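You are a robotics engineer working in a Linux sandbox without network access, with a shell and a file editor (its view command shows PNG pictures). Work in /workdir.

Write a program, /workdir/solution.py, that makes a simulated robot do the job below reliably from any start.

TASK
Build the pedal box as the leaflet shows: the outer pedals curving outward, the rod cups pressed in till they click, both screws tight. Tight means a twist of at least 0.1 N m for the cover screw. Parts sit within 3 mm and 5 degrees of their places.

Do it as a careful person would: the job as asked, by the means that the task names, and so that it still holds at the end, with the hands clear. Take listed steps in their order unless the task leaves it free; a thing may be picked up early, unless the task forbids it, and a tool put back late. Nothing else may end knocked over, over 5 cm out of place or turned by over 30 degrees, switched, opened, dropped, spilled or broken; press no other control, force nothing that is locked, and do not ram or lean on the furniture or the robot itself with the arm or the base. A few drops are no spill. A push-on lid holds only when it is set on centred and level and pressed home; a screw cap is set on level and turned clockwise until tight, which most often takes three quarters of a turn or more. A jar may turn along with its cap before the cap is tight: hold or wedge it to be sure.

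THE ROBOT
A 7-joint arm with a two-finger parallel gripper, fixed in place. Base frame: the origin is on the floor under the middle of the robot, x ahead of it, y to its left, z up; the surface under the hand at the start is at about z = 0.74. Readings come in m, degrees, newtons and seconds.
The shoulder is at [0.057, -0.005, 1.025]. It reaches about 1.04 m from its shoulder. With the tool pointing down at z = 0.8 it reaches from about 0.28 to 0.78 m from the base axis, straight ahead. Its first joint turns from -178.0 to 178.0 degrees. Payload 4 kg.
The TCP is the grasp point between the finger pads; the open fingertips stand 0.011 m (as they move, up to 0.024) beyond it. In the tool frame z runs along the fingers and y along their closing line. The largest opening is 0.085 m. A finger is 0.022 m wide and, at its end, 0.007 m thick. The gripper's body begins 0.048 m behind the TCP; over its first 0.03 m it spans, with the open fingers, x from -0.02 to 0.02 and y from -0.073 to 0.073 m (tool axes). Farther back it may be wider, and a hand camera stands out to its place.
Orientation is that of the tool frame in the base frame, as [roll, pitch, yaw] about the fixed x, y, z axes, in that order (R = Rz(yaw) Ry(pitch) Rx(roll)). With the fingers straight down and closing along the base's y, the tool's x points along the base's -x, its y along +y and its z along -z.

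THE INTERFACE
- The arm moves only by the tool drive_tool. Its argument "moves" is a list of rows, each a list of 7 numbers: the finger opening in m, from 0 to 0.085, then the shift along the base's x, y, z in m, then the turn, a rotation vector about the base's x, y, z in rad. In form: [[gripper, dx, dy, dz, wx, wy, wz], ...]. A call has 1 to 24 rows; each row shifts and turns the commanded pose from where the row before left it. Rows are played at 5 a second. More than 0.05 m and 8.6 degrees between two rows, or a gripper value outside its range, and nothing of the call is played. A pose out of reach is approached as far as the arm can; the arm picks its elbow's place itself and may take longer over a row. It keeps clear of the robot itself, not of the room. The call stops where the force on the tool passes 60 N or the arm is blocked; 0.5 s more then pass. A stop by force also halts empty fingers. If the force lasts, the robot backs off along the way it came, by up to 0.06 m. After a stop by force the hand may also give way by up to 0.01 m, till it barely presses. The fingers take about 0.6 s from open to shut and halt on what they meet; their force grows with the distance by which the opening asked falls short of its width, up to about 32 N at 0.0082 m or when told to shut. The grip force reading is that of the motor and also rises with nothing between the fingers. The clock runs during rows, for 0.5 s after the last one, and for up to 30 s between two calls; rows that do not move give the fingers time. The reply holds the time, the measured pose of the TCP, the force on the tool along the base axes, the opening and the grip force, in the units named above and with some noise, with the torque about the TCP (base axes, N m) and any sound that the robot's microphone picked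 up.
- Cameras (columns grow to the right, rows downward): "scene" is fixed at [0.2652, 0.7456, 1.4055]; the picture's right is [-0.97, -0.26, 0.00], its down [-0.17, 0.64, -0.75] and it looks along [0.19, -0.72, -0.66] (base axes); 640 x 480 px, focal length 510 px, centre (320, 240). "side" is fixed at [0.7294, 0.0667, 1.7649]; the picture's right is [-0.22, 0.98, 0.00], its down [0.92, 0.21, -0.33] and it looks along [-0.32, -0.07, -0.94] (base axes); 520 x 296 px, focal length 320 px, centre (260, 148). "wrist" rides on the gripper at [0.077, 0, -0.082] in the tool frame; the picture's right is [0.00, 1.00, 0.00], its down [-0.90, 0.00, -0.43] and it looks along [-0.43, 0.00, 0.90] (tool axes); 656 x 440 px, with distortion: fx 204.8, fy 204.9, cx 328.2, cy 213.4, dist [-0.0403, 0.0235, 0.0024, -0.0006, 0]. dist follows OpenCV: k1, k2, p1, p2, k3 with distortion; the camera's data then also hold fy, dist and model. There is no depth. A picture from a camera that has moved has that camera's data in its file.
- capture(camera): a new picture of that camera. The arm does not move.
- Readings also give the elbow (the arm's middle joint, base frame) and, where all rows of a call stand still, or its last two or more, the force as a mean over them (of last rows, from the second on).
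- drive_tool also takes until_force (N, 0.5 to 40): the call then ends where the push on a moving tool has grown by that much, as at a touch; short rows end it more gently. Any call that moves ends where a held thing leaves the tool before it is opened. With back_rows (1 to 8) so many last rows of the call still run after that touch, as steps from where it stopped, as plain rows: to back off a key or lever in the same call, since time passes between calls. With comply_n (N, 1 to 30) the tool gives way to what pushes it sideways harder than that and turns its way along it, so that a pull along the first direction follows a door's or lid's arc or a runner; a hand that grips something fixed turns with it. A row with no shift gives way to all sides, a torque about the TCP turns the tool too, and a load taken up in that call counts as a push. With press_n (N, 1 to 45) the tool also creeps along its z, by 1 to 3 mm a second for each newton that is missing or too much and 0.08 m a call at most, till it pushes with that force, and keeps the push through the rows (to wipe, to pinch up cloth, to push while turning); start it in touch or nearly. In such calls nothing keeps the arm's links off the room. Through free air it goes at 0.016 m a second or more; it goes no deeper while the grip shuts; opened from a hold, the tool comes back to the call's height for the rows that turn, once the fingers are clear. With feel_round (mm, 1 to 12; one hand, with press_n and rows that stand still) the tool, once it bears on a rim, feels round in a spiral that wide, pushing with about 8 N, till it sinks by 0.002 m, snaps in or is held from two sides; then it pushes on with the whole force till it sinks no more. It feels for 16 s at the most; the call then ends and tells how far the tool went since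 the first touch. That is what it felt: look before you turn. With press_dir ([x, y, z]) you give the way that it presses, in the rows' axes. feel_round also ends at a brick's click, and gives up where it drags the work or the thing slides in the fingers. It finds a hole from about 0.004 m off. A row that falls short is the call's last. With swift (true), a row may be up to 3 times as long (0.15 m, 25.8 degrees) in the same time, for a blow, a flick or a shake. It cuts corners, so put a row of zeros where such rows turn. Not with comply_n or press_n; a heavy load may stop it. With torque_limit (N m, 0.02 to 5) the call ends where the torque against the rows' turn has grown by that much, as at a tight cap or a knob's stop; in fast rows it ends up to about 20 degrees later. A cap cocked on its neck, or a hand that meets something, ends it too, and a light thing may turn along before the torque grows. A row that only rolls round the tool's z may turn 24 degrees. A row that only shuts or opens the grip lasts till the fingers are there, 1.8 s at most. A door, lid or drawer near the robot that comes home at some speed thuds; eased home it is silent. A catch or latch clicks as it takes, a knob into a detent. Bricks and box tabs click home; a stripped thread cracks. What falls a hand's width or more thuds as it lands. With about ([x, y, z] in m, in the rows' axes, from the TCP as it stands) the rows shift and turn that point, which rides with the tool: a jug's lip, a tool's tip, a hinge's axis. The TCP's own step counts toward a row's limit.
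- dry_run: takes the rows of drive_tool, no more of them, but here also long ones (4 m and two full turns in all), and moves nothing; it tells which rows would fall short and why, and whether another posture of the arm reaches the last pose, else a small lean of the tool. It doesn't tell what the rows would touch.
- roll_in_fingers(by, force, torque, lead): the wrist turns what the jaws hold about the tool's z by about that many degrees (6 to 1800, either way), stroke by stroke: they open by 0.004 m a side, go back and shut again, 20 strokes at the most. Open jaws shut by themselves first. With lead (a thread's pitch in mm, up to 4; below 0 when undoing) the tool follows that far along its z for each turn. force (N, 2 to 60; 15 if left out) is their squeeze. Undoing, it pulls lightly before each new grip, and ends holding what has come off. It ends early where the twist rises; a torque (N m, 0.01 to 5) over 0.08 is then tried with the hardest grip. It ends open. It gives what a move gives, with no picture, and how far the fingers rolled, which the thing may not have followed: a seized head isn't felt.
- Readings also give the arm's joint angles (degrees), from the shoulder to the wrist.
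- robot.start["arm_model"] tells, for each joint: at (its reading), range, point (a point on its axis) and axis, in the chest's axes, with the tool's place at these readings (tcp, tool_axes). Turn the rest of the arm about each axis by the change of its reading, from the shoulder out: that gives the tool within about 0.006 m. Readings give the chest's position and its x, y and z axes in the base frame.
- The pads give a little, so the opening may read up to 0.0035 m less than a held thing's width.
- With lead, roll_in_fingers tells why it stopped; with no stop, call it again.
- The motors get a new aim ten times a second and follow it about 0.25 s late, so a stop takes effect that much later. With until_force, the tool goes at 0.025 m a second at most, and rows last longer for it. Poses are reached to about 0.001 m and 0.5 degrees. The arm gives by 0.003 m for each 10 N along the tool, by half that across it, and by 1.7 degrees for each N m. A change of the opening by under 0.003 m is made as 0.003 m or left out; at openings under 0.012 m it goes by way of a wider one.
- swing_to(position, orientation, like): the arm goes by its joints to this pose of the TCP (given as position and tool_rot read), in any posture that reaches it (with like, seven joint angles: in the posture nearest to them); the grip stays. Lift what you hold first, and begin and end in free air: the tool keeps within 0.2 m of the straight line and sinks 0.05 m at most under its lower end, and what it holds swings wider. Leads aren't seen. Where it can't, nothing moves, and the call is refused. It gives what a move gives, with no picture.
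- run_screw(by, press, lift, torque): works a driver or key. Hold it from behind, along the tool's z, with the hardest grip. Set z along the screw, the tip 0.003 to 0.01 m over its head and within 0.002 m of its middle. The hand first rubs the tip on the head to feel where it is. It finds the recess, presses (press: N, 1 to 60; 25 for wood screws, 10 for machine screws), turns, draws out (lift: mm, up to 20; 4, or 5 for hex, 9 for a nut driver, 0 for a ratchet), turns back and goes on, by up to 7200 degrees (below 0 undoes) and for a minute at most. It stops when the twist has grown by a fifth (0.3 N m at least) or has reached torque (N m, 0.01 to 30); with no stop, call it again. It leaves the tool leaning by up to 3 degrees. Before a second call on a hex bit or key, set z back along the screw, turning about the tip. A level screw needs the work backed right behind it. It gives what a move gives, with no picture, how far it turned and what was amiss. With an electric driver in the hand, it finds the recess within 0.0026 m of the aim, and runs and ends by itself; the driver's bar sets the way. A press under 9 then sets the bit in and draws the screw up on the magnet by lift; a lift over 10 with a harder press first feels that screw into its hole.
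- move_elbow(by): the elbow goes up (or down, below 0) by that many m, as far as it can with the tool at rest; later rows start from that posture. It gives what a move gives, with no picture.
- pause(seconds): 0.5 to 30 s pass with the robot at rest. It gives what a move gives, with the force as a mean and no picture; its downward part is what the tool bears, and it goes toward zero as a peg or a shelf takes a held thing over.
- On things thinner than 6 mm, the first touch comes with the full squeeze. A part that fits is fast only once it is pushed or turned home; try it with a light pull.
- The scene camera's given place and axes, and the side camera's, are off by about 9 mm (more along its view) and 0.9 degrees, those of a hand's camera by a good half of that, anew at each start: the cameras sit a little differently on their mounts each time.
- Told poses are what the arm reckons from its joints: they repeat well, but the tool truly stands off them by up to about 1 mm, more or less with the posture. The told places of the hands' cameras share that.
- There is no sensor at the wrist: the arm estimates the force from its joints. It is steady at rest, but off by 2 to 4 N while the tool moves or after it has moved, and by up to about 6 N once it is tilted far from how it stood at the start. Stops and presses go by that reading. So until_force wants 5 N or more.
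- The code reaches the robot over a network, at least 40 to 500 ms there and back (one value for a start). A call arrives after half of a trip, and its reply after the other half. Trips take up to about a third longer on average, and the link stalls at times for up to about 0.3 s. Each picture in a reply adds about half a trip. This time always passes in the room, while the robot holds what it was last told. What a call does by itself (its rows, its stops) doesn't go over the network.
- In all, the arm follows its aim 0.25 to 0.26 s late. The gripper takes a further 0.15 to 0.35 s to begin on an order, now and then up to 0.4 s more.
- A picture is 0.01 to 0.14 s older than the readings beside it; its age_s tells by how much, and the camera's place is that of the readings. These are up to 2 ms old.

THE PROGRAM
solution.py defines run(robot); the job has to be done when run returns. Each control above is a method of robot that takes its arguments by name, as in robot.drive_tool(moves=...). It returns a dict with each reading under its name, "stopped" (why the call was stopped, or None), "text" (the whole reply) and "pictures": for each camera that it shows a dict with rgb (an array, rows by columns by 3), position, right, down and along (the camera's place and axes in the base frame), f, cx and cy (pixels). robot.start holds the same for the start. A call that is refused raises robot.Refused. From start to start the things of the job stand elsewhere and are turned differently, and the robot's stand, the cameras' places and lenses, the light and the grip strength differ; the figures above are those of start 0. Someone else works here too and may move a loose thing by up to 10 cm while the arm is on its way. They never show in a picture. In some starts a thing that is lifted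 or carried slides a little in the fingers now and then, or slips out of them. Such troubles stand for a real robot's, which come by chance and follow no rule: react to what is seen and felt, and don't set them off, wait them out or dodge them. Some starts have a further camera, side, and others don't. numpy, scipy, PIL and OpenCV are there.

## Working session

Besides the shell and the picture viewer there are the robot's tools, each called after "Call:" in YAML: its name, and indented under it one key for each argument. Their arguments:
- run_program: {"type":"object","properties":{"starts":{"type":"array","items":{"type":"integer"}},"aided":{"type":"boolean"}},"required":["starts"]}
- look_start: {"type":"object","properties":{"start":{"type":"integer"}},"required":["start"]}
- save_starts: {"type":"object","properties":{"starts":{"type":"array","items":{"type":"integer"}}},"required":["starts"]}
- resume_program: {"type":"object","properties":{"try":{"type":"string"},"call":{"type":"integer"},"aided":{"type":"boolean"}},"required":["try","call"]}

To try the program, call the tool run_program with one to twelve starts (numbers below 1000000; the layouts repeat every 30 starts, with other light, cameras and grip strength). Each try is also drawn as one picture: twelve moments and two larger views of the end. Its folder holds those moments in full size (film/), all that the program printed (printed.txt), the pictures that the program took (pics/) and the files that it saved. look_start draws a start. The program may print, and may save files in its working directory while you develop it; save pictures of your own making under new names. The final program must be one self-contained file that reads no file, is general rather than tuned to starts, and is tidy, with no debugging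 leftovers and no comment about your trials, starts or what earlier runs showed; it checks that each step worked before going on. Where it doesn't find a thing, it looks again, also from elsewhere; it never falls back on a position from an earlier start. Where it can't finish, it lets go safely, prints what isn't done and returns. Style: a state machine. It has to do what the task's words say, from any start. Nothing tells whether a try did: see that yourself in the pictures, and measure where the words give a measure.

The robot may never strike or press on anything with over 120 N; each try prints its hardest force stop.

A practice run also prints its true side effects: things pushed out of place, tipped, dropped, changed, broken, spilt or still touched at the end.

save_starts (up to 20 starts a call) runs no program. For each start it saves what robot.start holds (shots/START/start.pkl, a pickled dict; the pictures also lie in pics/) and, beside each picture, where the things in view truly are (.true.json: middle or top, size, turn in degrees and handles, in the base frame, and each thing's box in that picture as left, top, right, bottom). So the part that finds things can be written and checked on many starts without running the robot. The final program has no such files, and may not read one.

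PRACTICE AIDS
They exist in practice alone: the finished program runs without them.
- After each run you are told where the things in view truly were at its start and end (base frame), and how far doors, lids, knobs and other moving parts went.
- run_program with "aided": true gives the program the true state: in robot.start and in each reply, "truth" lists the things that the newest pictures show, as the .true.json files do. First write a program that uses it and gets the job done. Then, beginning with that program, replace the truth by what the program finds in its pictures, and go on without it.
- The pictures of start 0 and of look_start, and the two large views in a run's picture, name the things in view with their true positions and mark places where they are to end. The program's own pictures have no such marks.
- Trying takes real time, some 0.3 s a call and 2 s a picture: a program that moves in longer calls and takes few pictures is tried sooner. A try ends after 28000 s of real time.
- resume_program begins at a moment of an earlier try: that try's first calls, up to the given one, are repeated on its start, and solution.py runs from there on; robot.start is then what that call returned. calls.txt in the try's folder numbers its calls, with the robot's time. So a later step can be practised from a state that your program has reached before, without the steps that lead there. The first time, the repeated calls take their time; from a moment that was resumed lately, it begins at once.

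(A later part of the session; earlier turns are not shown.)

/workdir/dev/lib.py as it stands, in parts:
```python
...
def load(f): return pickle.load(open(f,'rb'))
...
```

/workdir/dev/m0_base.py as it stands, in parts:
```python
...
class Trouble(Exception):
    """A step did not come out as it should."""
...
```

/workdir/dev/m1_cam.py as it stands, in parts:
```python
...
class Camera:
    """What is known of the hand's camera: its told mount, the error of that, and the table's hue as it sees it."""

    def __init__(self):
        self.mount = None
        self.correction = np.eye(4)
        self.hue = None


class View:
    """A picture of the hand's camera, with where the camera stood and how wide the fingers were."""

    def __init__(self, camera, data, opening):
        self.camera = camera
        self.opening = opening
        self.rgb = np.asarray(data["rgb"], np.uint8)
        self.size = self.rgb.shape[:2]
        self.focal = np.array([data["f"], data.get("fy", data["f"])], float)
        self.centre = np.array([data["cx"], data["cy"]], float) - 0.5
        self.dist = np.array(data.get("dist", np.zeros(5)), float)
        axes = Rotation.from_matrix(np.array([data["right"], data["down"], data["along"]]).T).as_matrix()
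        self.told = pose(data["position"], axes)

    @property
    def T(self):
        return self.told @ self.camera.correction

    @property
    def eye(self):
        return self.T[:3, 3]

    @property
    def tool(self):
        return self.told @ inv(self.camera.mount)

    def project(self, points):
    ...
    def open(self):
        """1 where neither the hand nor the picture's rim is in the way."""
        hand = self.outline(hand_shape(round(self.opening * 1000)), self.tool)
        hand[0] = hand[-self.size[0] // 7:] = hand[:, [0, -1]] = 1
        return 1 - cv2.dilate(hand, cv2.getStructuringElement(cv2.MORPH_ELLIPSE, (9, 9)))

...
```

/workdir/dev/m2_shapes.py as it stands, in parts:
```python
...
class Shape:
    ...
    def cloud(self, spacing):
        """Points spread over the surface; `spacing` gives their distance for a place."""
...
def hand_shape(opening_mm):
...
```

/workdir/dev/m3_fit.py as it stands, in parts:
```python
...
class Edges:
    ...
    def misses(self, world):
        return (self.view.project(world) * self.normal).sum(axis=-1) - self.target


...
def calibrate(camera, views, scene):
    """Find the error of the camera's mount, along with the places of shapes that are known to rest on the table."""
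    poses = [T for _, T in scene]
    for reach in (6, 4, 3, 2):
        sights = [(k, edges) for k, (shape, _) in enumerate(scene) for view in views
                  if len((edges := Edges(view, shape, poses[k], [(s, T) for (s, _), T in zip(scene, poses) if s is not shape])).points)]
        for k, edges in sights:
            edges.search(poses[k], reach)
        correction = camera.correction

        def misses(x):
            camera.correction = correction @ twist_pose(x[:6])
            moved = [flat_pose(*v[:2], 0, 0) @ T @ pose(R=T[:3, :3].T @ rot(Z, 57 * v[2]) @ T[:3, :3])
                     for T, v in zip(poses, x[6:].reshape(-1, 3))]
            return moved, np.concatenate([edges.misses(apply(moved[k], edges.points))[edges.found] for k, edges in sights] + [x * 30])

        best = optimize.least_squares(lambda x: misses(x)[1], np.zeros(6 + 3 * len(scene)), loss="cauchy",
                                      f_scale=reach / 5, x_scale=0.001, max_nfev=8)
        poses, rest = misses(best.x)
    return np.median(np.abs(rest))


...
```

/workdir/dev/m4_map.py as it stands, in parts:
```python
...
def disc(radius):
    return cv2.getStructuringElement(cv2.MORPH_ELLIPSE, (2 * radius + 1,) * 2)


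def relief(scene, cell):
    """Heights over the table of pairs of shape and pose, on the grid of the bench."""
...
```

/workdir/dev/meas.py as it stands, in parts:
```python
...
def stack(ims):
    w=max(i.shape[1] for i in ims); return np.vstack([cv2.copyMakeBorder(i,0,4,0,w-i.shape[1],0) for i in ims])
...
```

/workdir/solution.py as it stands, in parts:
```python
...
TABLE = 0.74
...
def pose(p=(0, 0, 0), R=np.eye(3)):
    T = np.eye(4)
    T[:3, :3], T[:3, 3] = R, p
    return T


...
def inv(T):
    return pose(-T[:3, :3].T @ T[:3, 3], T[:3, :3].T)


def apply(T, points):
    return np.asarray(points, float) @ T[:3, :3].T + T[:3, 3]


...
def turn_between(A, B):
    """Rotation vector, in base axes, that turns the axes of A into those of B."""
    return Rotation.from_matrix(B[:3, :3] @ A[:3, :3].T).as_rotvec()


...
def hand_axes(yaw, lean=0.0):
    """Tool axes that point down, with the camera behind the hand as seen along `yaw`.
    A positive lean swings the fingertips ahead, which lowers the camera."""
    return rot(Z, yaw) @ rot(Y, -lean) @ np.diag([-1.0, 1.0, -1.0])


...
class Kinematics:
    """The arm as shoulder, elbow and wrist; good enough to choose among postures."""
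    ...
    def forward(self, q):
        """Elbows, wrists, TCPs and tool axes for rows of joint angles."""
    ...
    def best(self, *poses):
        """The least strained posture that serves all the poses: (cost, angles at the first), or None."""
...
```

View /workdir/tmp/m0.png

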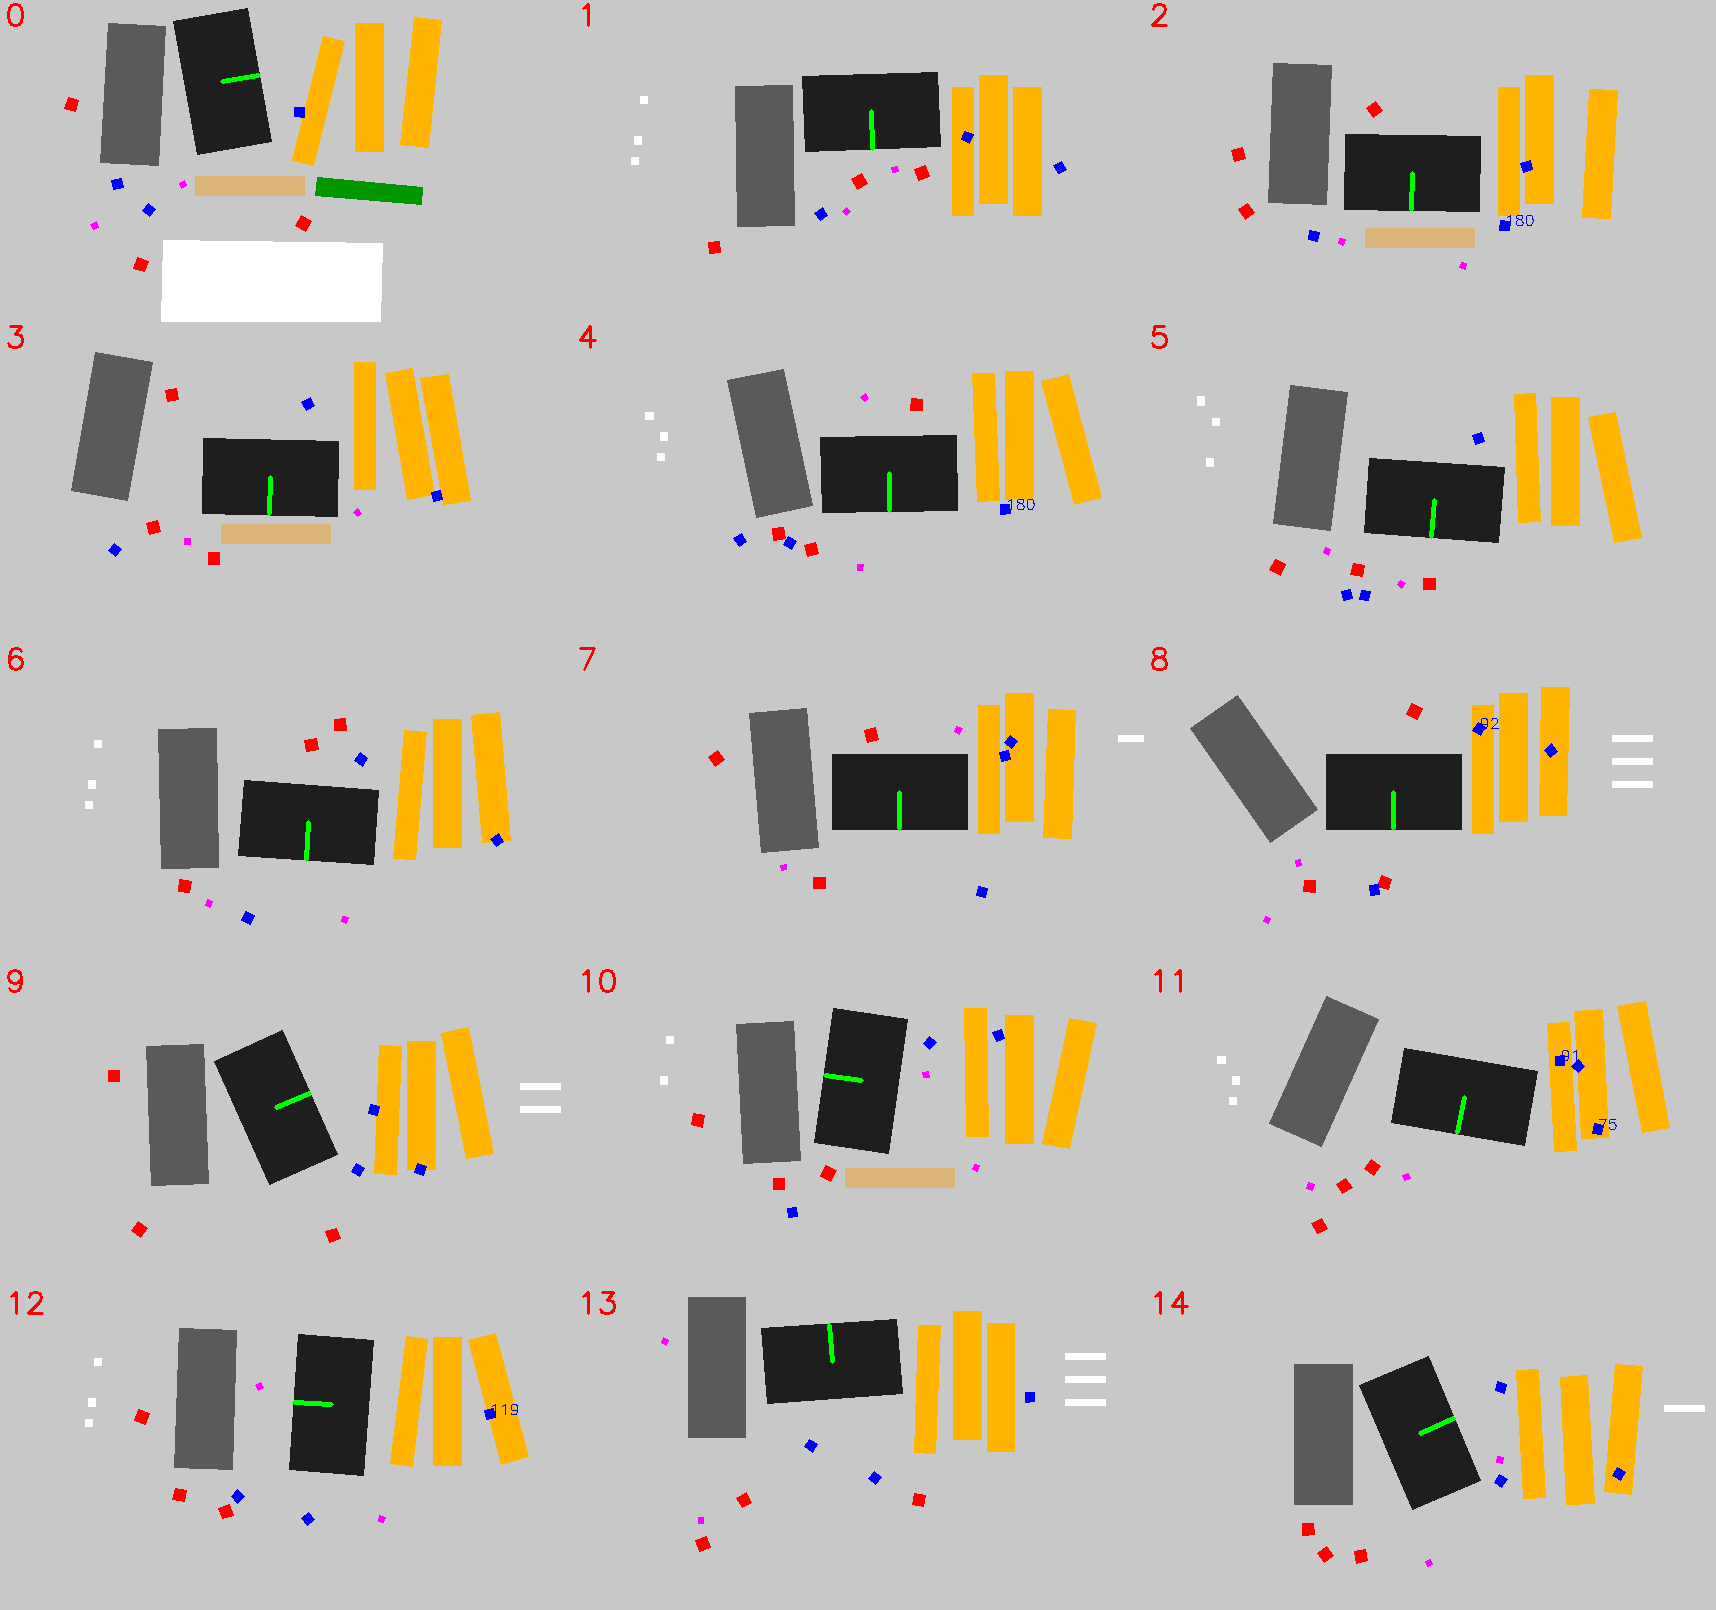

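View /workdir/tmp/m1.png

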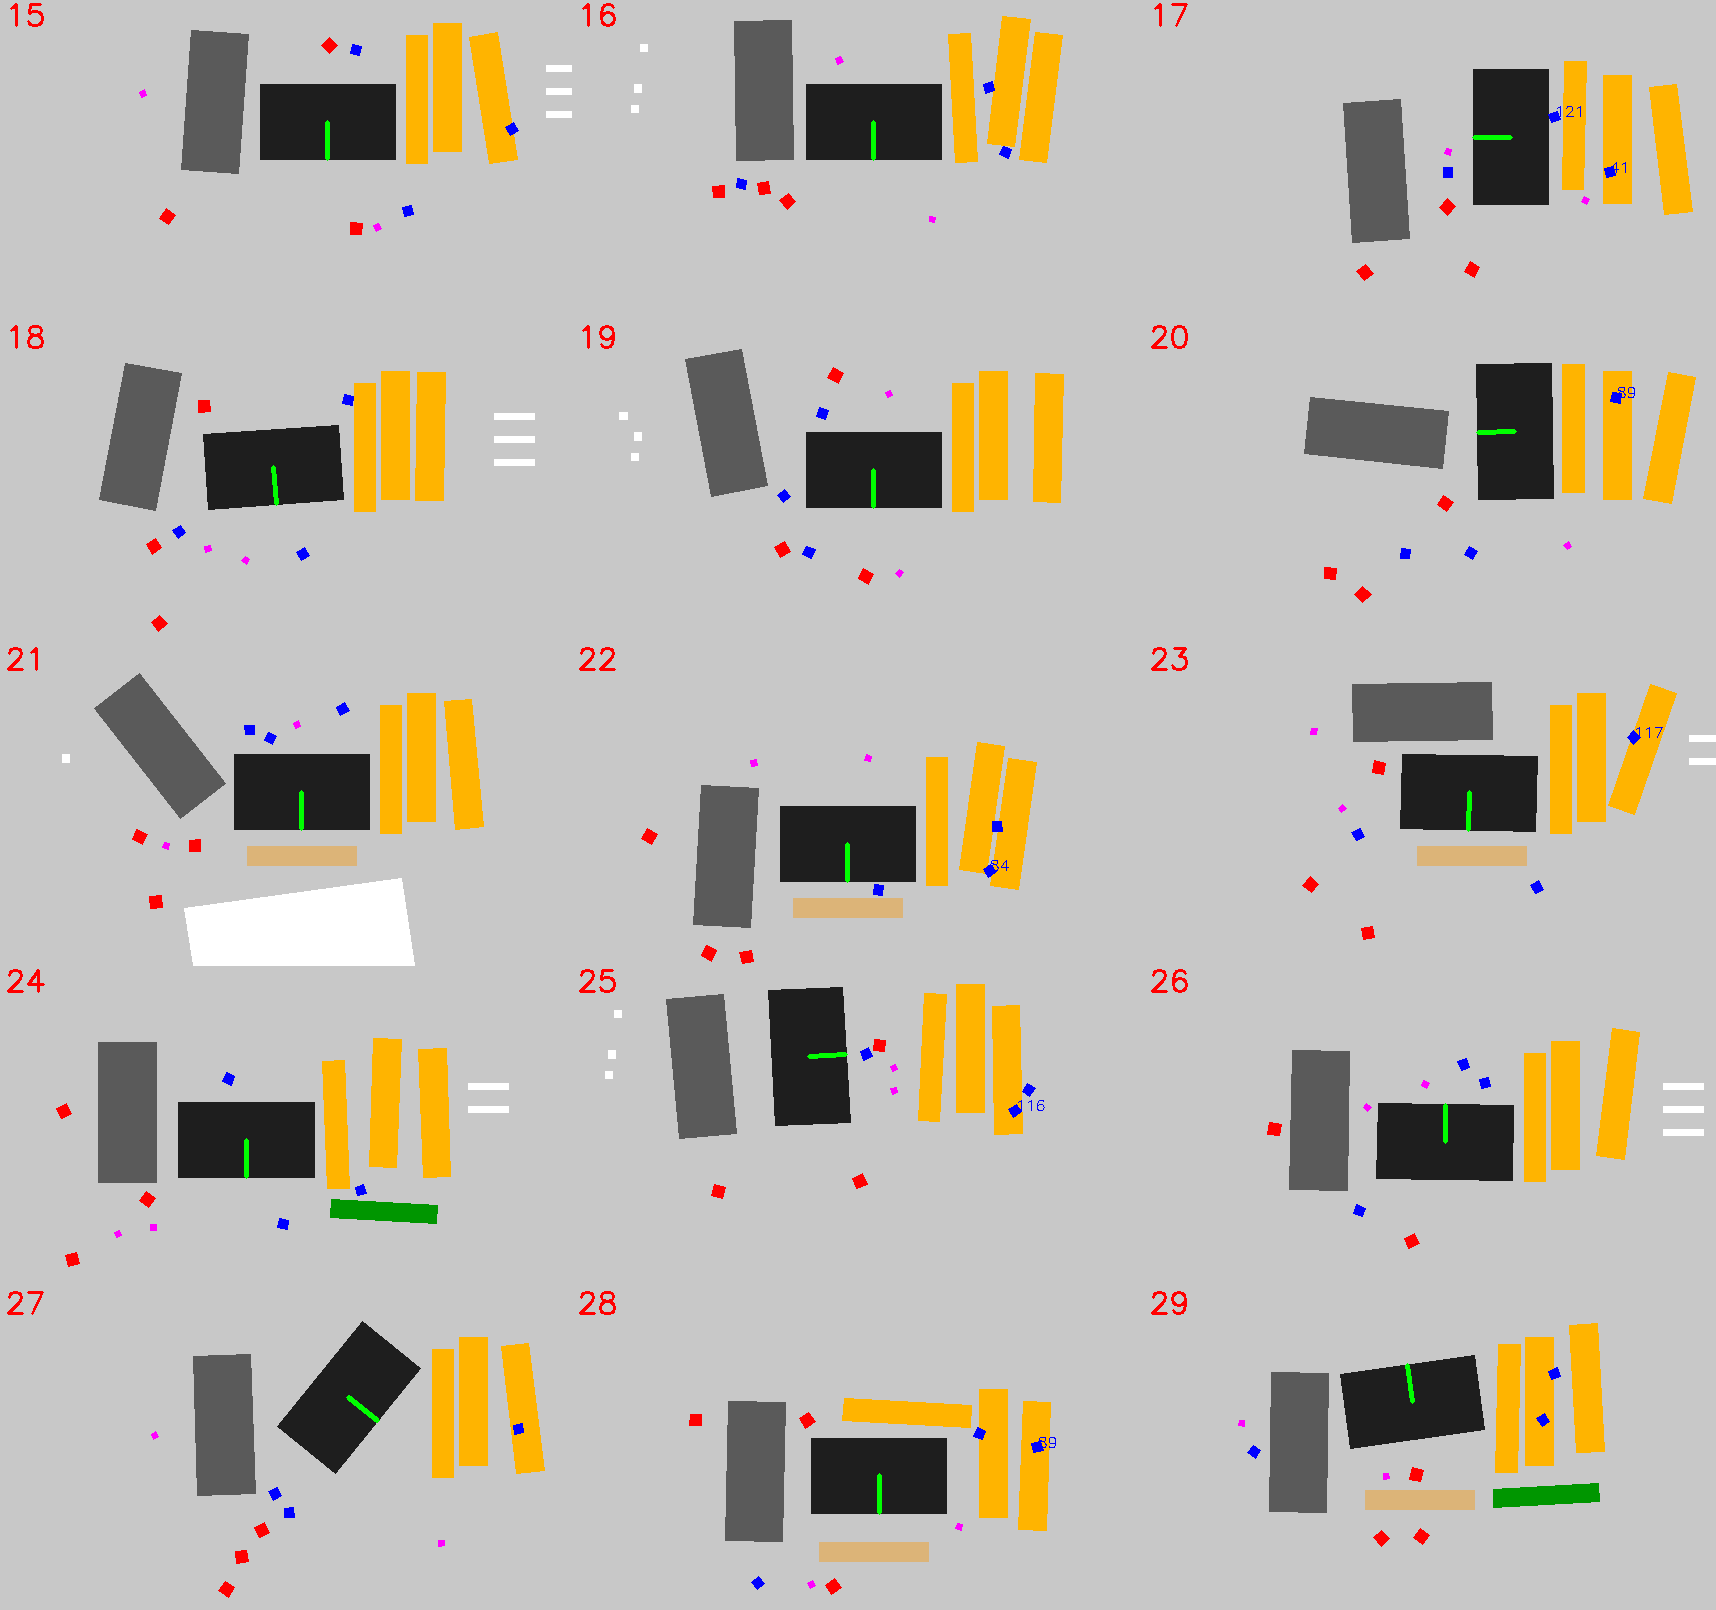

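```bash
cd /workdir; for f in e3 e4 e5 e6 e7 e13 e14 e15 e16; do echo "#### $f"; cat dev/$f.py; done | cut -c1-260
```

```text
#### e3
def run(robot):
    a=Ex(robot)
    for i,(x,y) in enumerate([(0.638,-0.075),(0.621,-0.181),(0.746,-0.15)]):
        G=pose([x,y,0.769],hand_axes(-60 if i<2 else -100))
        if i==2: G=pose([x,y,0.7695],hand_axes(-10,0))
        a.swing(high(G,.88)); a.go(up(G,.03),g=0.04); print('err',*exact(a,G)); a.go(g=0.0,hold=1); a.show('grip'); a.snap(f'felt{i}')
        a.go(high(G,.88))
        P=pose(apply(BOX,[(i-1)*0.07,-0.025,0.012+0.029]),hand_axes(180))
        a.swing(high(P,.88)); print('err',*exact(a,up(P,.008))); a.show('over'); a.snap(f'feltover{i}')
        a.go(up(P,-.006),step=0.002,until_force=6,hold=0); a.show('touch')
        if i==1: a.go(hold=8,press_n=20); a.show('press')
        a.go(g=0.032,hold=1); a.show('open'); a.go(high(P,.88))
    a.snap('felts')
    for i,(x,y,yaw,dx,slot) in enumerate([(0.491,0.302,-90,0,0),(0.469,0.361,-90,0.0055,0.07),(0.481,0.442,-85,-0.0055,-0.07)]):
        Pd=flat_pose(x,y,yaw)@pose((-dx,0.05,0))
        H=pose((0,-0.04,0.0255),hand_axes(-90))
        G=Pd@H
        a.swing(high(G,.88)); a.go(up(G,.03),g=0.035); print('err',*exact(a,G)); a.go(g=0.0,hold=1); a.show('grip'); a.snap(f'ped{i}a')
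        a.go(high(G,.88),step=0.02,hold=3); a.show('lifted'); a.snap(f'ped{i}b')
        P=BOX@pose((slot,0.0175,0.030))@H
        a.swing(high(P,.88)); print('err',*exact(a,up(P,.03))); a.show('over'); a.snap(f'ped{i}c')
        a.go(up(P,-.006),step=0.003,until_force=8,hold=0); a.show('touch')
        a.go(g=0.028,hold=1); a.show('open'); a.go(high(P,.88)); 
    a.go(g=0.085); r=a.snap('peds'); print([t for t in r['truth'] if 'pedal' in t['name'] or 'felt' in t['name']]); a.snap('scene','scene')
#### e4
def run(robot):
    a=Ex(robot)
    c=robot.start['pictures']['scene']; al=np.array(c['along']); dn=np.array(c['down']); ri=np.array(c['right'])
    p=np.array(c['position'])+0.36*al+0.10*dn
    for n,xa in (('front',al),('side',ri)):
        R=np.array([xa,np.cross(dn,xa),dn]).T
        for s in (1,-1):
            T=pose(p,Rotation.from_matrix(R*[s,s,1]).as_matrix())
            if a.swing(T) is None:
                try: a.last=robot.swing_to(position=p.tolist(),orientation=Rotation.from_matrix(T[:3,:3]).as_euler('xyz',degrees=True).tolist()); a.T=T
                except robot.Refused as e: print(e); continue
            a.show(n)
            for g in (0.085,0.03,0.0):
                a.go(g=g,hold=1); a.snap(f'{n}{s}_{int(g*1000)}','scene')
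                if n=='front' and s==1: a.snap(f'w{int(g*1000)}')
#### e5
def run(robot):
    a=Ex(robot)
    relocate(a,(0.415,0.03),-179,(0.60,-0.05),180,0.018,along=-0.004)
    relocate(a,(0.375,0.209),-62,(0.62,-0.2),180,0.018,flip=0,along=-0.004)
    relocate(a,(0.432,0.07),-27,(0.68,-0.05),0,0.018,flip=180,along=-0.004)
    relocate(a,(0.405,0.121),-94,(0.70,-0.2),180,0.0105,z=0.7655,along=-0.008)
    tr(a.snap('moved'),'cup','screw')
    for i,(x,y,yaw,dx,slot) in enumerate([(0.469,0.361,-90,0.0055,0.07),(0.491,0.302,-90,0,0),(0.481,0.442,-85,-0.0055,-0.07)]):
        Pd=flat_pose(x,y,yaw)@pose((-dx,0.05,0))
        H=pose((0,-0.04,0.0265),hand_axes(-90))
        G=Pd@H
        a.swing(high(G,.88)); a.go(up(G,.05),g=0.025); print('err',*exact(a,G)); a.go(g=0.0,hold=1); a.show('grip')
        a.go(high(G,.88),step=0.02)
        P=BOX@pose((slot,0.018,0.028))@H
        a.swing(high(P,.88)); exact(a,up(P,.03))
        a.go(up(P,-.006),step=0.003,until_force=8,hold=0); a.show('touch')
        a.go(g=0.024,hold=1); a.go(high(P,.88)); 
    relocate(a,(0.60,-0.05),180,(0.58,0.40),0,0.018,along=-0.004)
    tr(a.snap('staged'),'cup','screw','pedal')
#### e6
def run(robot):
    a=Ex(robot)
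    C=lying([0.58+0.0035,0.40,0.749],0)
    G=tilted(C,0,55,-0.0135,0.018)
    a.swing(high(G,.88)); a.go(up(G,.03),g=0.03); print(exact(a,G)); a.show('at'); a.snap('c0'); a.go(g=0.0,hold=1); a.show('grip'); a.snap('c1')
    a.go(high(G,.88)); a.snap('c2')
    H=inv(C)@G
    for yaw in (0,180):
        P=flat_pose(0.590,0.128,yaw,0.783)@H
        if P[0,2]>0: break
    print(P,a.k.best(P))
    a.swing(high(P,.90)); a.snap('c3'); print(exact(a,up(P,.012))); a.show('over'); tr(a.snap('c4'),'cup','pedal')
    a.go(up(P,-.008),step=0.002,until_force=6,hold=0); a.show('touch'); tr(a.snap('c5'),'cup','pedal')
    for f in (10,20,30):
        a.go(hold=8,press_n=f,press_dir=[0,0,-1]); a.show('press'); tr(a.snap(f'c6{f}'),'cup','sosten')
    a.go(up(a.T,0.007),step=0.002,hold=2); a.show('pull');tr(a.snap('c7'),'cup','sosten')
    a.go(g=0.03,hold=1); a.go(high(P,.88)); tr(a.snap('c8'),'cup','pedal')
#### e7
def run(robot):
    a=Ex(robot); a.g=0.03
    B=flat_pose(0.534,0.1287,-90)@pose((0,-0.02,0))
    Cv=flat_pose(0.446,-0.143,-142); H=pose((0,0,0.056),hand_axes(0))
    G=Cv@H
    a.swing(high(G,.90)); a.go(up(G,.04),g=0.05); print(exact(a,G)); a.go(g=0.0,hold=1); a.show('grip')
    a.go(high(G,.91),step=0.02,hold=3); a.show('lift'); a.snap('v0')
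    P=B@pose((0,0,0.055))@H
    a.swing(high(P,.91)); print(exact(a,up(P,.014))); a.show('over'); a.snap('v1')
    a.go(up(P,-.006),step=0.002,until_force=8); a.show('touch'); tr(a.snap('v2'),'box')
    a.go(hold=8,press_n=20); a.show('press'); tr(a.snap('v3'),'box')
    a.go(g=0.045,hold=1); a.go(high(P,.9)); tr(a.snap('v4'),'box')
    relocate(a,(0.70,-0.2),180,(0.58,0.40),0,0.0105,z=0.7655,along=-0.009)
    tr(a.snap('v5'),'screw')
    C=lying([0.58-0.0077,0.40,0.7452],0,8)
    G=tilted(C,0,55,-0.004,0.0105,0.0007)
    a.swing(high(G,.88)); a.go(up(G,.03),g=0.022); print(exact(a,G)); a.show('at'); a.snap('s0'); a.go(g=0.0,hold=1); a.show('grip'); a.snap('s1')
    a.go(high(G,.90)); tr(a.snap('s2'),'screw')
    H=inv(C)@G
    for yaw in (0,180):
        P=pose(apply(B,[-0.116,0,0.070]),rot(Z,yaw))@H
        if P[0,2]>0: break
    a.go(high(P,.90),ang=5); print(exact(a,up(P,.024))); a.show('over'); tr(a.snap('s3'),'screw')
    a.go(up(P,.004),step=0.002,until_force=5,hold=0); a.show('touch'); tr(a.snap('s4'),'screw')
    a.go(g=0.02,hold=1); a.go(high(P,.88)); tr(a.snap('s5'),'screw','box')
#### e13
def run(robot):
    a=Ex(robot); a.g=0.05
    a.go(high(a.T,.95),g=0.05)
    for i,(p,yaw,pitch) in enumerate((((0.60,0.37,0.93),0,20),((0.61,0.48,0.92),0,20),((0.655,0.36,0.95),60,15))):
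        a.swing(cam_view(p,yaw,pitch)); a.snap(f'd{i}')
    D=lying([0.655,0.412,0.7555],90)
    G=tilted(D,90,55,-0.052,0.03,0.0015)
    print(a.k.best(G))
    a.swing(high(G,.90)); a.go(up(G,.04),g=0.05); print(exact(a,G)); a.show('at'); a.snap('g0'); a.go(g=0.0,hold=1); a.show('grip'); tr(a.snap('g1'),'driver')
    a.go(high(G,1.0),step=0.02,hold=2); a.show('lift'); tr(a.snap('g2'),'driver')
    D=lying([0.655,0.412,0.7525],90,3.5); H=inv(D)@G
    for yaw in (0,90,180,270):
        P=pose([0.5135,0.2444,0.8153+0.102+0.03],rot(Z,yaw))@H
        print(yaw,P[:3,2],a.k.best(P))
        if P[1,2]>0.3: Q=P
    a.go(high(Q,1.03),ang=5); a.go(Q,hold=2); a.show('over'); r=a.snap('g3'); print([t for t in r['truth'] if 'driver' in t['name']]); a.snap('g4','scene')
#### e14
def run(robot):
    a=Ex(robot); a.g=0.0
    G=pose([0.6549,0.3472,0.7642],Rotation.from_euler('xyz',[-180,-55,90.3],degrees=True).as_matrix())
    D=lying([0.6553,0.513,0.7466],90,3.2); H=inv(D)@G
    S=np.array([0.5132,0.2447,0.8155])
    def at(yaw,h): return pose(S+[0,0,h],rot(Z,yaw))@H
    a.go(up(a.T,.03)); a.swing(at(200,.06)); print(exact(a,at(200,.012))); a.show('over'); a.snap('h0')
    def state(tag):
        r=a.snap(tag); T=Tof(a.last); t=(T@inv(H))
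        print(tag,'tip',np.round((t[:3,3]-S)*1000,1),'yaw',round(heading(t[:3,0]),1),'F',a.last['ft_force'],'M',a.last['torque'],[(t['yaw'],t['tilt']) for t in r['truth'] if 'screw' in t['name'] and t['centre'][1]>0.2],[l for l in a.last['text'].split('\n') if
    a.go(at(200,-.008),step=0.001,until_force=6); state('h1')
    a.go(hold=5,press_n=10,press_dir=[0,0,-1]); state('h2')
    for i in range(12):
        T=Tof(a.last); tip=(T@inv(H))[:3,3]
        a.last=robot.drive_tool(moves=[[0,0,0,0,0,0,-math.radians(2)]]*5,about=(tip-T[:3,3]).tolist(),press_n=10,press_dir=[0,0,-1]); state(f't{i}')
    a.T=Tof(a.last); a.go(up(a.T,.03)); state('h3')
#### e15
def run(robot):
    a=Ex(robot); a.g=0.0
    G=pose([0.6549,0.3472,0.7642],Rotation.from_euler('xyz',[-180,-55,90.3],degrees=True).as_matrix())
    D=lying([0.6553,0.513,0.7466],90,3.2); H=inv(D)@G
    S=np.array([0.5132,0.2447,0.8155])
    def at(yaw,h): return pose(S+[0,0,h],rot(Z,yaw))@H
    def state(tag):
        r=a.snap(tag); T=Tof(a.last); t=(T@inv(H))
        print(tag,'tip',np.round((t[:3,3]-S)*1000,1),'yaw',round(heading(t[:3,0]),1),'F',a.last['ft_force'],'M',a.last['torque'],[(t['yaw'],t['tilt']) for t in r['truth'] if 'screw' in t['name'] and t['centre'][1]>0.2],[l for l in a.last['text'].split('\n') if
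    a.go(at(250,.03),ang=5); S=S+[-0.0005,0.0003,0]; print(exact(a,at(250,.008))); state('h0')
    a.go(at(250,-.008),step=0.001,until_force=6); state('h1')
    a.go(hold=5,press_n=12,press_dir=[0,0,-1]); state('h2')
    for i in range(17):
        T=Tof(a.last); tip=(T@inv(H))[:3,3]
        a.last=robot.drive_tool(moves=[[0,0,0,0,0,0,-math.radians(2)]]*5,about=(tip-T[:3,3]).tolist(),press_n=12,press_dir=[0,0,-1]); state(f't{i}')
    a.T=Tof(a.last); a.go(up(a.T,.03)); state('h3')
#### e16
def run(robot):
    a=Ex(robot); a.g=0.0
    G=pose([0.6549,0.3472,0.7642],Rotation.from_euler('xyz',[-180,-55,90.3],degrees=True).as_matrix())
    D=lying([0.6553,0.513,0.7466],90,3.2); H=inv(D)@G
    S=np.array([0.5132,0.2447,0.8155])
    def at(yaw,h): return pose(S+[0,0,h],rot(Z,yaw))@H
    def state(n):
        m=[robot.pause(seconds=0.5)['torque'][2] for _ in range(n)]
        r=a.snap('x'); t=Tof(a.last)@inv(H)
        print(round(heading(t[:3,0])),[t['yaw'] for t in r['truth'] if t['name']=='cover screw' and t['centre'][1]>0.2],round(float(np.mean(m)),2),end=' | ')
    def turn(d):
        T=Tof(a.last); tip=(T@inv(H))[:3,3]
        a.last=robot.drive_tool(moves=[[0,0,0,0,0,0,math.radians(d/3)]]*3,about=(tip-T[:3,3]).tolist(),press_n=12,press_dir=[0,0,-1])
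    a.go(at(140,.03),ang=5); S=S+[-0.0005,0.0003,0]; exact(a,at(140,.008))
    a.go(at(140,-.008),step=0.001,until_force=6)
    a.go(hold=5,press_n=12,press_dir=[0,0,-1])
    for i in range(22): turn(6); state(6)
    print()
    for i in range(22): turn(-6); state(6)
```

```bash
cd /workdir
python - <<'EOF'
import re
p='dev/m1_cam.py'; s=open(p).read()
s=s.replace('''    """What is known of the hand's camera: its told mount, the error of that, and the table's hue as it sees it."""

    def __init__(self):
        self.mount = None
''','''    """What is known of the hand's camera: the error of its told place, and the table's hue as it sees it."""

    def __init__(self):
''')
s=s.replace('''    """A picture of the hand's camera, with where the camera stood and how wide the fingers were."""

    def __init__(self, camera, data, opening):
        self.camera = camera
        self.opening = opening
''','''    """A picture of the hand's camera, with where the tool stood and how wide the fingers were."""

    def __init__(self, camera, data, tool, opening):
        self.camera, self.tool, self.opening = camera, tool, opening
''')
s=s.replace('''    @property
    def tool(self):
        return self.told @ inv(self.camera.mount)

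''','')
s=re.sub(r'    def bearings\(self.*?\n\n','',s,flags=re.S)
open(p,'w').write(s)
p='dev/m3_fit.py'; s=open(p).read()
s=s.replace('''        poses, rest = misses(best.x)
    return np.median(np.abs(rest))
''','''        poses = misses(best.x)[0]
''')
open(p,'w').write(s)
EOF
cat > dev/m7_arm.py <<'EOF'


# ---------------------------------------------------------------- moving the arm

class Arm:
    """The robot's moves and its latest readings."""

    def __init__(self, robot):
        self.robot, self.kinematics, self.camera = robot, Kinematics(robot.start), Camera()
        self.note(robot.start)
        self.grip = min(self.opening, 0.085)

    def note(self, reply):
        self.reply = reply
        self.T = pose(reply["position"], Rotation.from_euler("xyz", reply["tool_rot"], degrees=True).as_matrix())
        self.joints, self.opening = np.array(reply["joint angles"]), reply["gripper_width"]

    def look(self):
        self.note(self.robot.pause(seconds=0.5))
        return View(self.camera, self.robot.capture(camera="wrist")["pictures"]["wrist"], self.T, self.opening)

    def drive(self, steps, **options):
        """Play rows of shifts and turns; tells whether all of them were played."""
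        rows = [[self.grip, *map(float, step)] for step in steps]
        for k in range(0, len(rows), 24):
            self.note(self.robot.drive_tool(moves=rows[k:k + 24], **options))
            if self.reply["stopped"] or "out of reach" in self.reply["text"]:
                return False
        return True

    def move(self, T, step=0.025, **options):
        """Go straight to a pose; tells whether nothing stopped the tool."""
        way = np.r_[T[:3, 3] - self.T[:3, 3], turn_between(self.T, T)]
        count = math.ceil(max(np.linalg.norm(way[:3]) / step, np.linalg.norm(way[3:]) / 0.1, 1e-3))
        return self.drive([way / count] * count, **options)

    def settle(self, T):
        """Go carefully to a pose in free air, and trim what is left over."""
        for _ in range(3):
            way = np.linalg.norm(T[:3, 3] - self.T[:3, 3])
            if way < 0.0003 and np.linalg.norm(turn_between(self.T, T)) < 0.003:
                return
            if not (self.move(T, 0.005, until_force=9) if way > 0.002 else self.move(T)):
                raise Trouble(f"the hand was stopped short of its aim ({self.reply['stopped'] or 'out of reach'})")

    def set_grip(self, opening):
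        self.grip = opening
        self.drive(np.zeros((2, 6)))

    def press(self, force):
        """Push straight down for a moment."""
        self.drive(np.zeros((8, 6)), press_n=force, press_dir=[0, 0, -1])

    def swing(self, T, joints):
        angles = Rotation.from_matrix(T[:3, :3]).as_euler("xyz", degrees=True)
        try:
            self.note(self.robot.swing_to(position=T[:3, 3].tolist(), orientation=angles.tolist(), like=joints.tolist()))
        except self.robot.Refused:
            self.move(T)
        if self.reply["stopped"] or np.linalg.norm(self.T[:3, 3] - T[:3, 3]) > 0.02:
            raise Trouble(f"the arm was stopped on its way ({self.reply['stopped'] or 'out of reach'})")

    def travel(self, T, joints, room, points):
        """Swing to a pose by the joints, raising the shoulder as far as it takes to keep `points` of the tool clear."""
        def route(lift, step):
            up = np.eye(7)[1] * lift
            corners = [self.joints, self.joints - up, joints - up, joints]
            return np.concatenate([np.linspace(a, b, math.ceil(np.abs(b - a).max() / step) + 1)[1:]
                                   for a, b in zip(corners, corners[1:])] + [[joints]])

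        def shortfall(lift):
            _, _, places, axes = self.kinematics.forward(route(lift, 4))
            return max(room.rise(points @ R.T + place) for place, R in zip(places, axes))

        stations = route(min((0, 4, 8, 14, 22, 32), key=lambda lift: max(shortfall(lift), 0.008) + lift * 1e-4), 50)[:-2]
        for q, place, R in zip(stations, *self.kinematics.forward(stations)[2:]):
            self.swing(pose(place, R), q)
        self.swing(T, joints)
EOF
cat > dev/m6_plan.py <<'EOF'


# ---------------------------------------------------------------- planning

MARGINS = (0, 2, 4, 8, 14)
CRAMPING = (math.inf, 14, 5, 2, 0.6, 0)
CRUISE = 0.075


@lru_cache(maxsize=None)
def hand_points(opening_mm):
    return hand_shape(opening_mm).cloud(lambda p: 0.0025 if p[2] > -0.02 else 0.005 if p[2] > -0.09 else 0.014)


class Room:
    """Heights of the clutter and of a scene, widened by each of the MARGINS (mm)."""

    def __init__(self, scene, clutter):
        heights = relief(scene, 0.001)
        heights = np.maximum(heights, cv2.resize(clutter, heights.shape[::-1], interpolation=cv2.INTER_NEAREST))
        widened = [cv2.dilate(heights, disc(margin)) for margin in MARGINS]
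        self.levels = np.stack([h + (h > 0) * np.float32(margin / 3000) for h, margin in zip(widened, MARGINS)], axis=-1)

    def gaps(self, points):
        """How far points are above what lies under them, for each margin."""
        cells = np.clip(((points[..., :2] - CORNER) * 1000 + 0.5).astype(int), 0, np.array(self.levels.shape[:2]) - 1)
        return points[..., 2:] - TABLE - self.levels[cells[..., 0], cells[..., 1]]

    def rise(self, points):
        """How far points have to rise to travel freely."""
        return max(TABLE + CRUISE - points[:, 2].min(), 0.012 - self.gaps(points)[:, -1].min())

    def cramping(self, T, opening):
        """A price for how near the hand comes to anything; its body has to keep farther off than its fingers."""
        points = hand_points(round(opening * 1000))
        gaps, fingers = self.gaps(apply(T, points)), points[:, 2] > -0.06
        clear = (gaps[fingers].min(axis=0) > 0).sum(), (gaps[~fingers].min(axis=0) > 0.004).sum()
        return CRAMPING[max(0, min(clear[0], clear[1] - (clear[1] < len(MARGINS))))]
EOF
cat > dev/wrap.py <<'EOF'


# ================================================================ development wrapper
import pickle, time, sys, traceback


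class Proxy:
    def __init__(s, robot):
        s.r, s.start, s.Refused, s.n = robot, robot.start, robot.Refused, 0
        s.f = open('log.pkl', 'wb'); pickle.dump(('start', {}, robot.start), s.f)

    def __getattr__(s, name):
        def call(**kw):
            s.n += 1
            try:
                r = getattr(s.r, name)(**kw)
            except s.Refused as e:
                pickle.dump((name, kw, str(e)), s.f); s.f.flush(); print(f'  [{s.n}] refused {name}: {str(e)[:80]}', file=DBG)
                raise
            pickle.dump((name, kw, r), s.f); s.f.flush()
            if name == 'capture': s.truth = r.get('truth')
            return r
        return call
EOF
cat > dev/c2.py <<'EOF'
DBG=sys.stdout
LOOKOUTS=[(0.50,0.32,1.00,270,25),(0.52,-0.03,1.02,270,0),(0.50,-0.2,1.02,180,-20),(0.50,0.03,1.02,180,-20),(0.50,0.26,1.02,180,-20),(0.50,0.48,1.02,190,-20),
 (0.66,0.46,1.03,190,-20),(0.70,0.24,1.03,180,-20),(0.72,0.02,1.03,180,-20),(0.70,-0.2,1.03,170,-20),(0.52,-0.14,1.0,90,30),(0.52,0.2,1.02,90,0),(0.52,0.08,1.03,150,-45)]
def run(robot):
    p=Proxy(robot); a=Arm(p); room=Room([],np.full((4,4),0.10,np.float32)); out=[]
    for x,y,z,yaw,lean in LOOKOUTS:
        R=hand_axes(yaw,lean); T=pose(np.array([x,y,z])-R@[0.077,0,-0.082],R)
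        a.travel(T,a.kinematics.best(T)[1],room,hand_points(85)); a.look()
EOF
cat dev/m[0-9]*_*.py dev/wrap.py dev/c2.py > solution.py
cat > dev/t.py <<'EOF'
from lib import *
s=load('../shots/0/start.pkl'); k=Kinematics(s); print(k.limits.tolist(),k.hand)
exec(open('c2.py').read().split('def run')[0])
for x,y,z,yaw,lean in LOOKOUTS:
    R=hand_axes(yaw,lean); T=pose(np.array([x,y,z])-R@[0.077,0,-0.082],R); b=k.best(T); print(T[:3,3],round(b[0],2),b[1].round())
t=time.time(); print(len(hand_points(30)),time.time()-t)
t=time.time(); r=Room([],np.zeros((4,4),np.float32)); print(time.time()-t)
t=time.time(); [r.cramping(T,.03) for _ in range(100)]; print((time.time()-t)/100)
t=time.time(); [k.best(T,T) for _ in range(100)]; print((time.time()-t)/100)
EOF
cd dev; python t.py; head -12 ../runs/020_start0/calls.txt | cut -c1-220
```

```text
[[-175.0, 175.0], [-126.0, 126.0], [-175.0, 175.0], [2.0, 145.0], [-175.0, 175.0], [-117.0, 117.0], [-175.0, 175.0]] 0.3095000323101759
[0.5    0.2156 0.9582] 0.0 [38. 39. -0. 72. 19. 85. 47.]
[ 0.52  -0.107  0.938] 0.0 [-13.  28.  -0.  91.   0.  62. 103.]
[ 0.4557 -0.2     0.9166] 0.0 [-35.  17.   0. 117. -22.  31.  52.]
[0.4557 0.03   0.9166] 0.25 [-28.  13. -40. 127.  28.  26. -33.]
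[0.4557 0.26   0.9166] 0.0 [ 42.  21.   0. 110.  23.  35. -59.]
[0.4564 0.4723 0.9166] 0.0 [ 57.  38.  -0.  79.  19.  50. -58.]
[0.6164 0.4523 0.9266] 0.0 [ 44.  50.  -0.  55.  13.  59. -39.]
[0.6557 0.24   0.9266] 0.0 [ 26.  39.  -0.  77.  12.  47. -33.]
[0.6757 0.02   0.9266] 0.0 [ 2. 34. -0. 85.  1. 40. -3.]
[ 0.6564 -0.1923  0.9266] 0.0 [-19.  36.  -0.  83.  -5.  42.  13.]
[ 0.52   -0.0323  0.9675] 0.0 [-22.  31.  -0.  87. -29.  76. -57.]
[0.52  0.277 0.938] 0.0 [  31.   36.   -0.   77.    0.   68. -121.]
[0.5231 0.0782 0.9176] 0.15 [  34.   24.    0.  125.   82.   40. -135.]
9090 0.03351235389709473
0.06692814826965332
0.0007705903053283692
0.00030541419982910156
1 5.6 s swing_to
2 6.7 s pause
3 6.8 s capture
4 10.5 s swing_to
5 11.6 s pause
6 11.8 s capture
7 15.6 s swing_to
8 16.8 s pause
9 16.9 s capture
10 20.4 s swing_to
11 21.5 s pause
12 21.6 s capture
```

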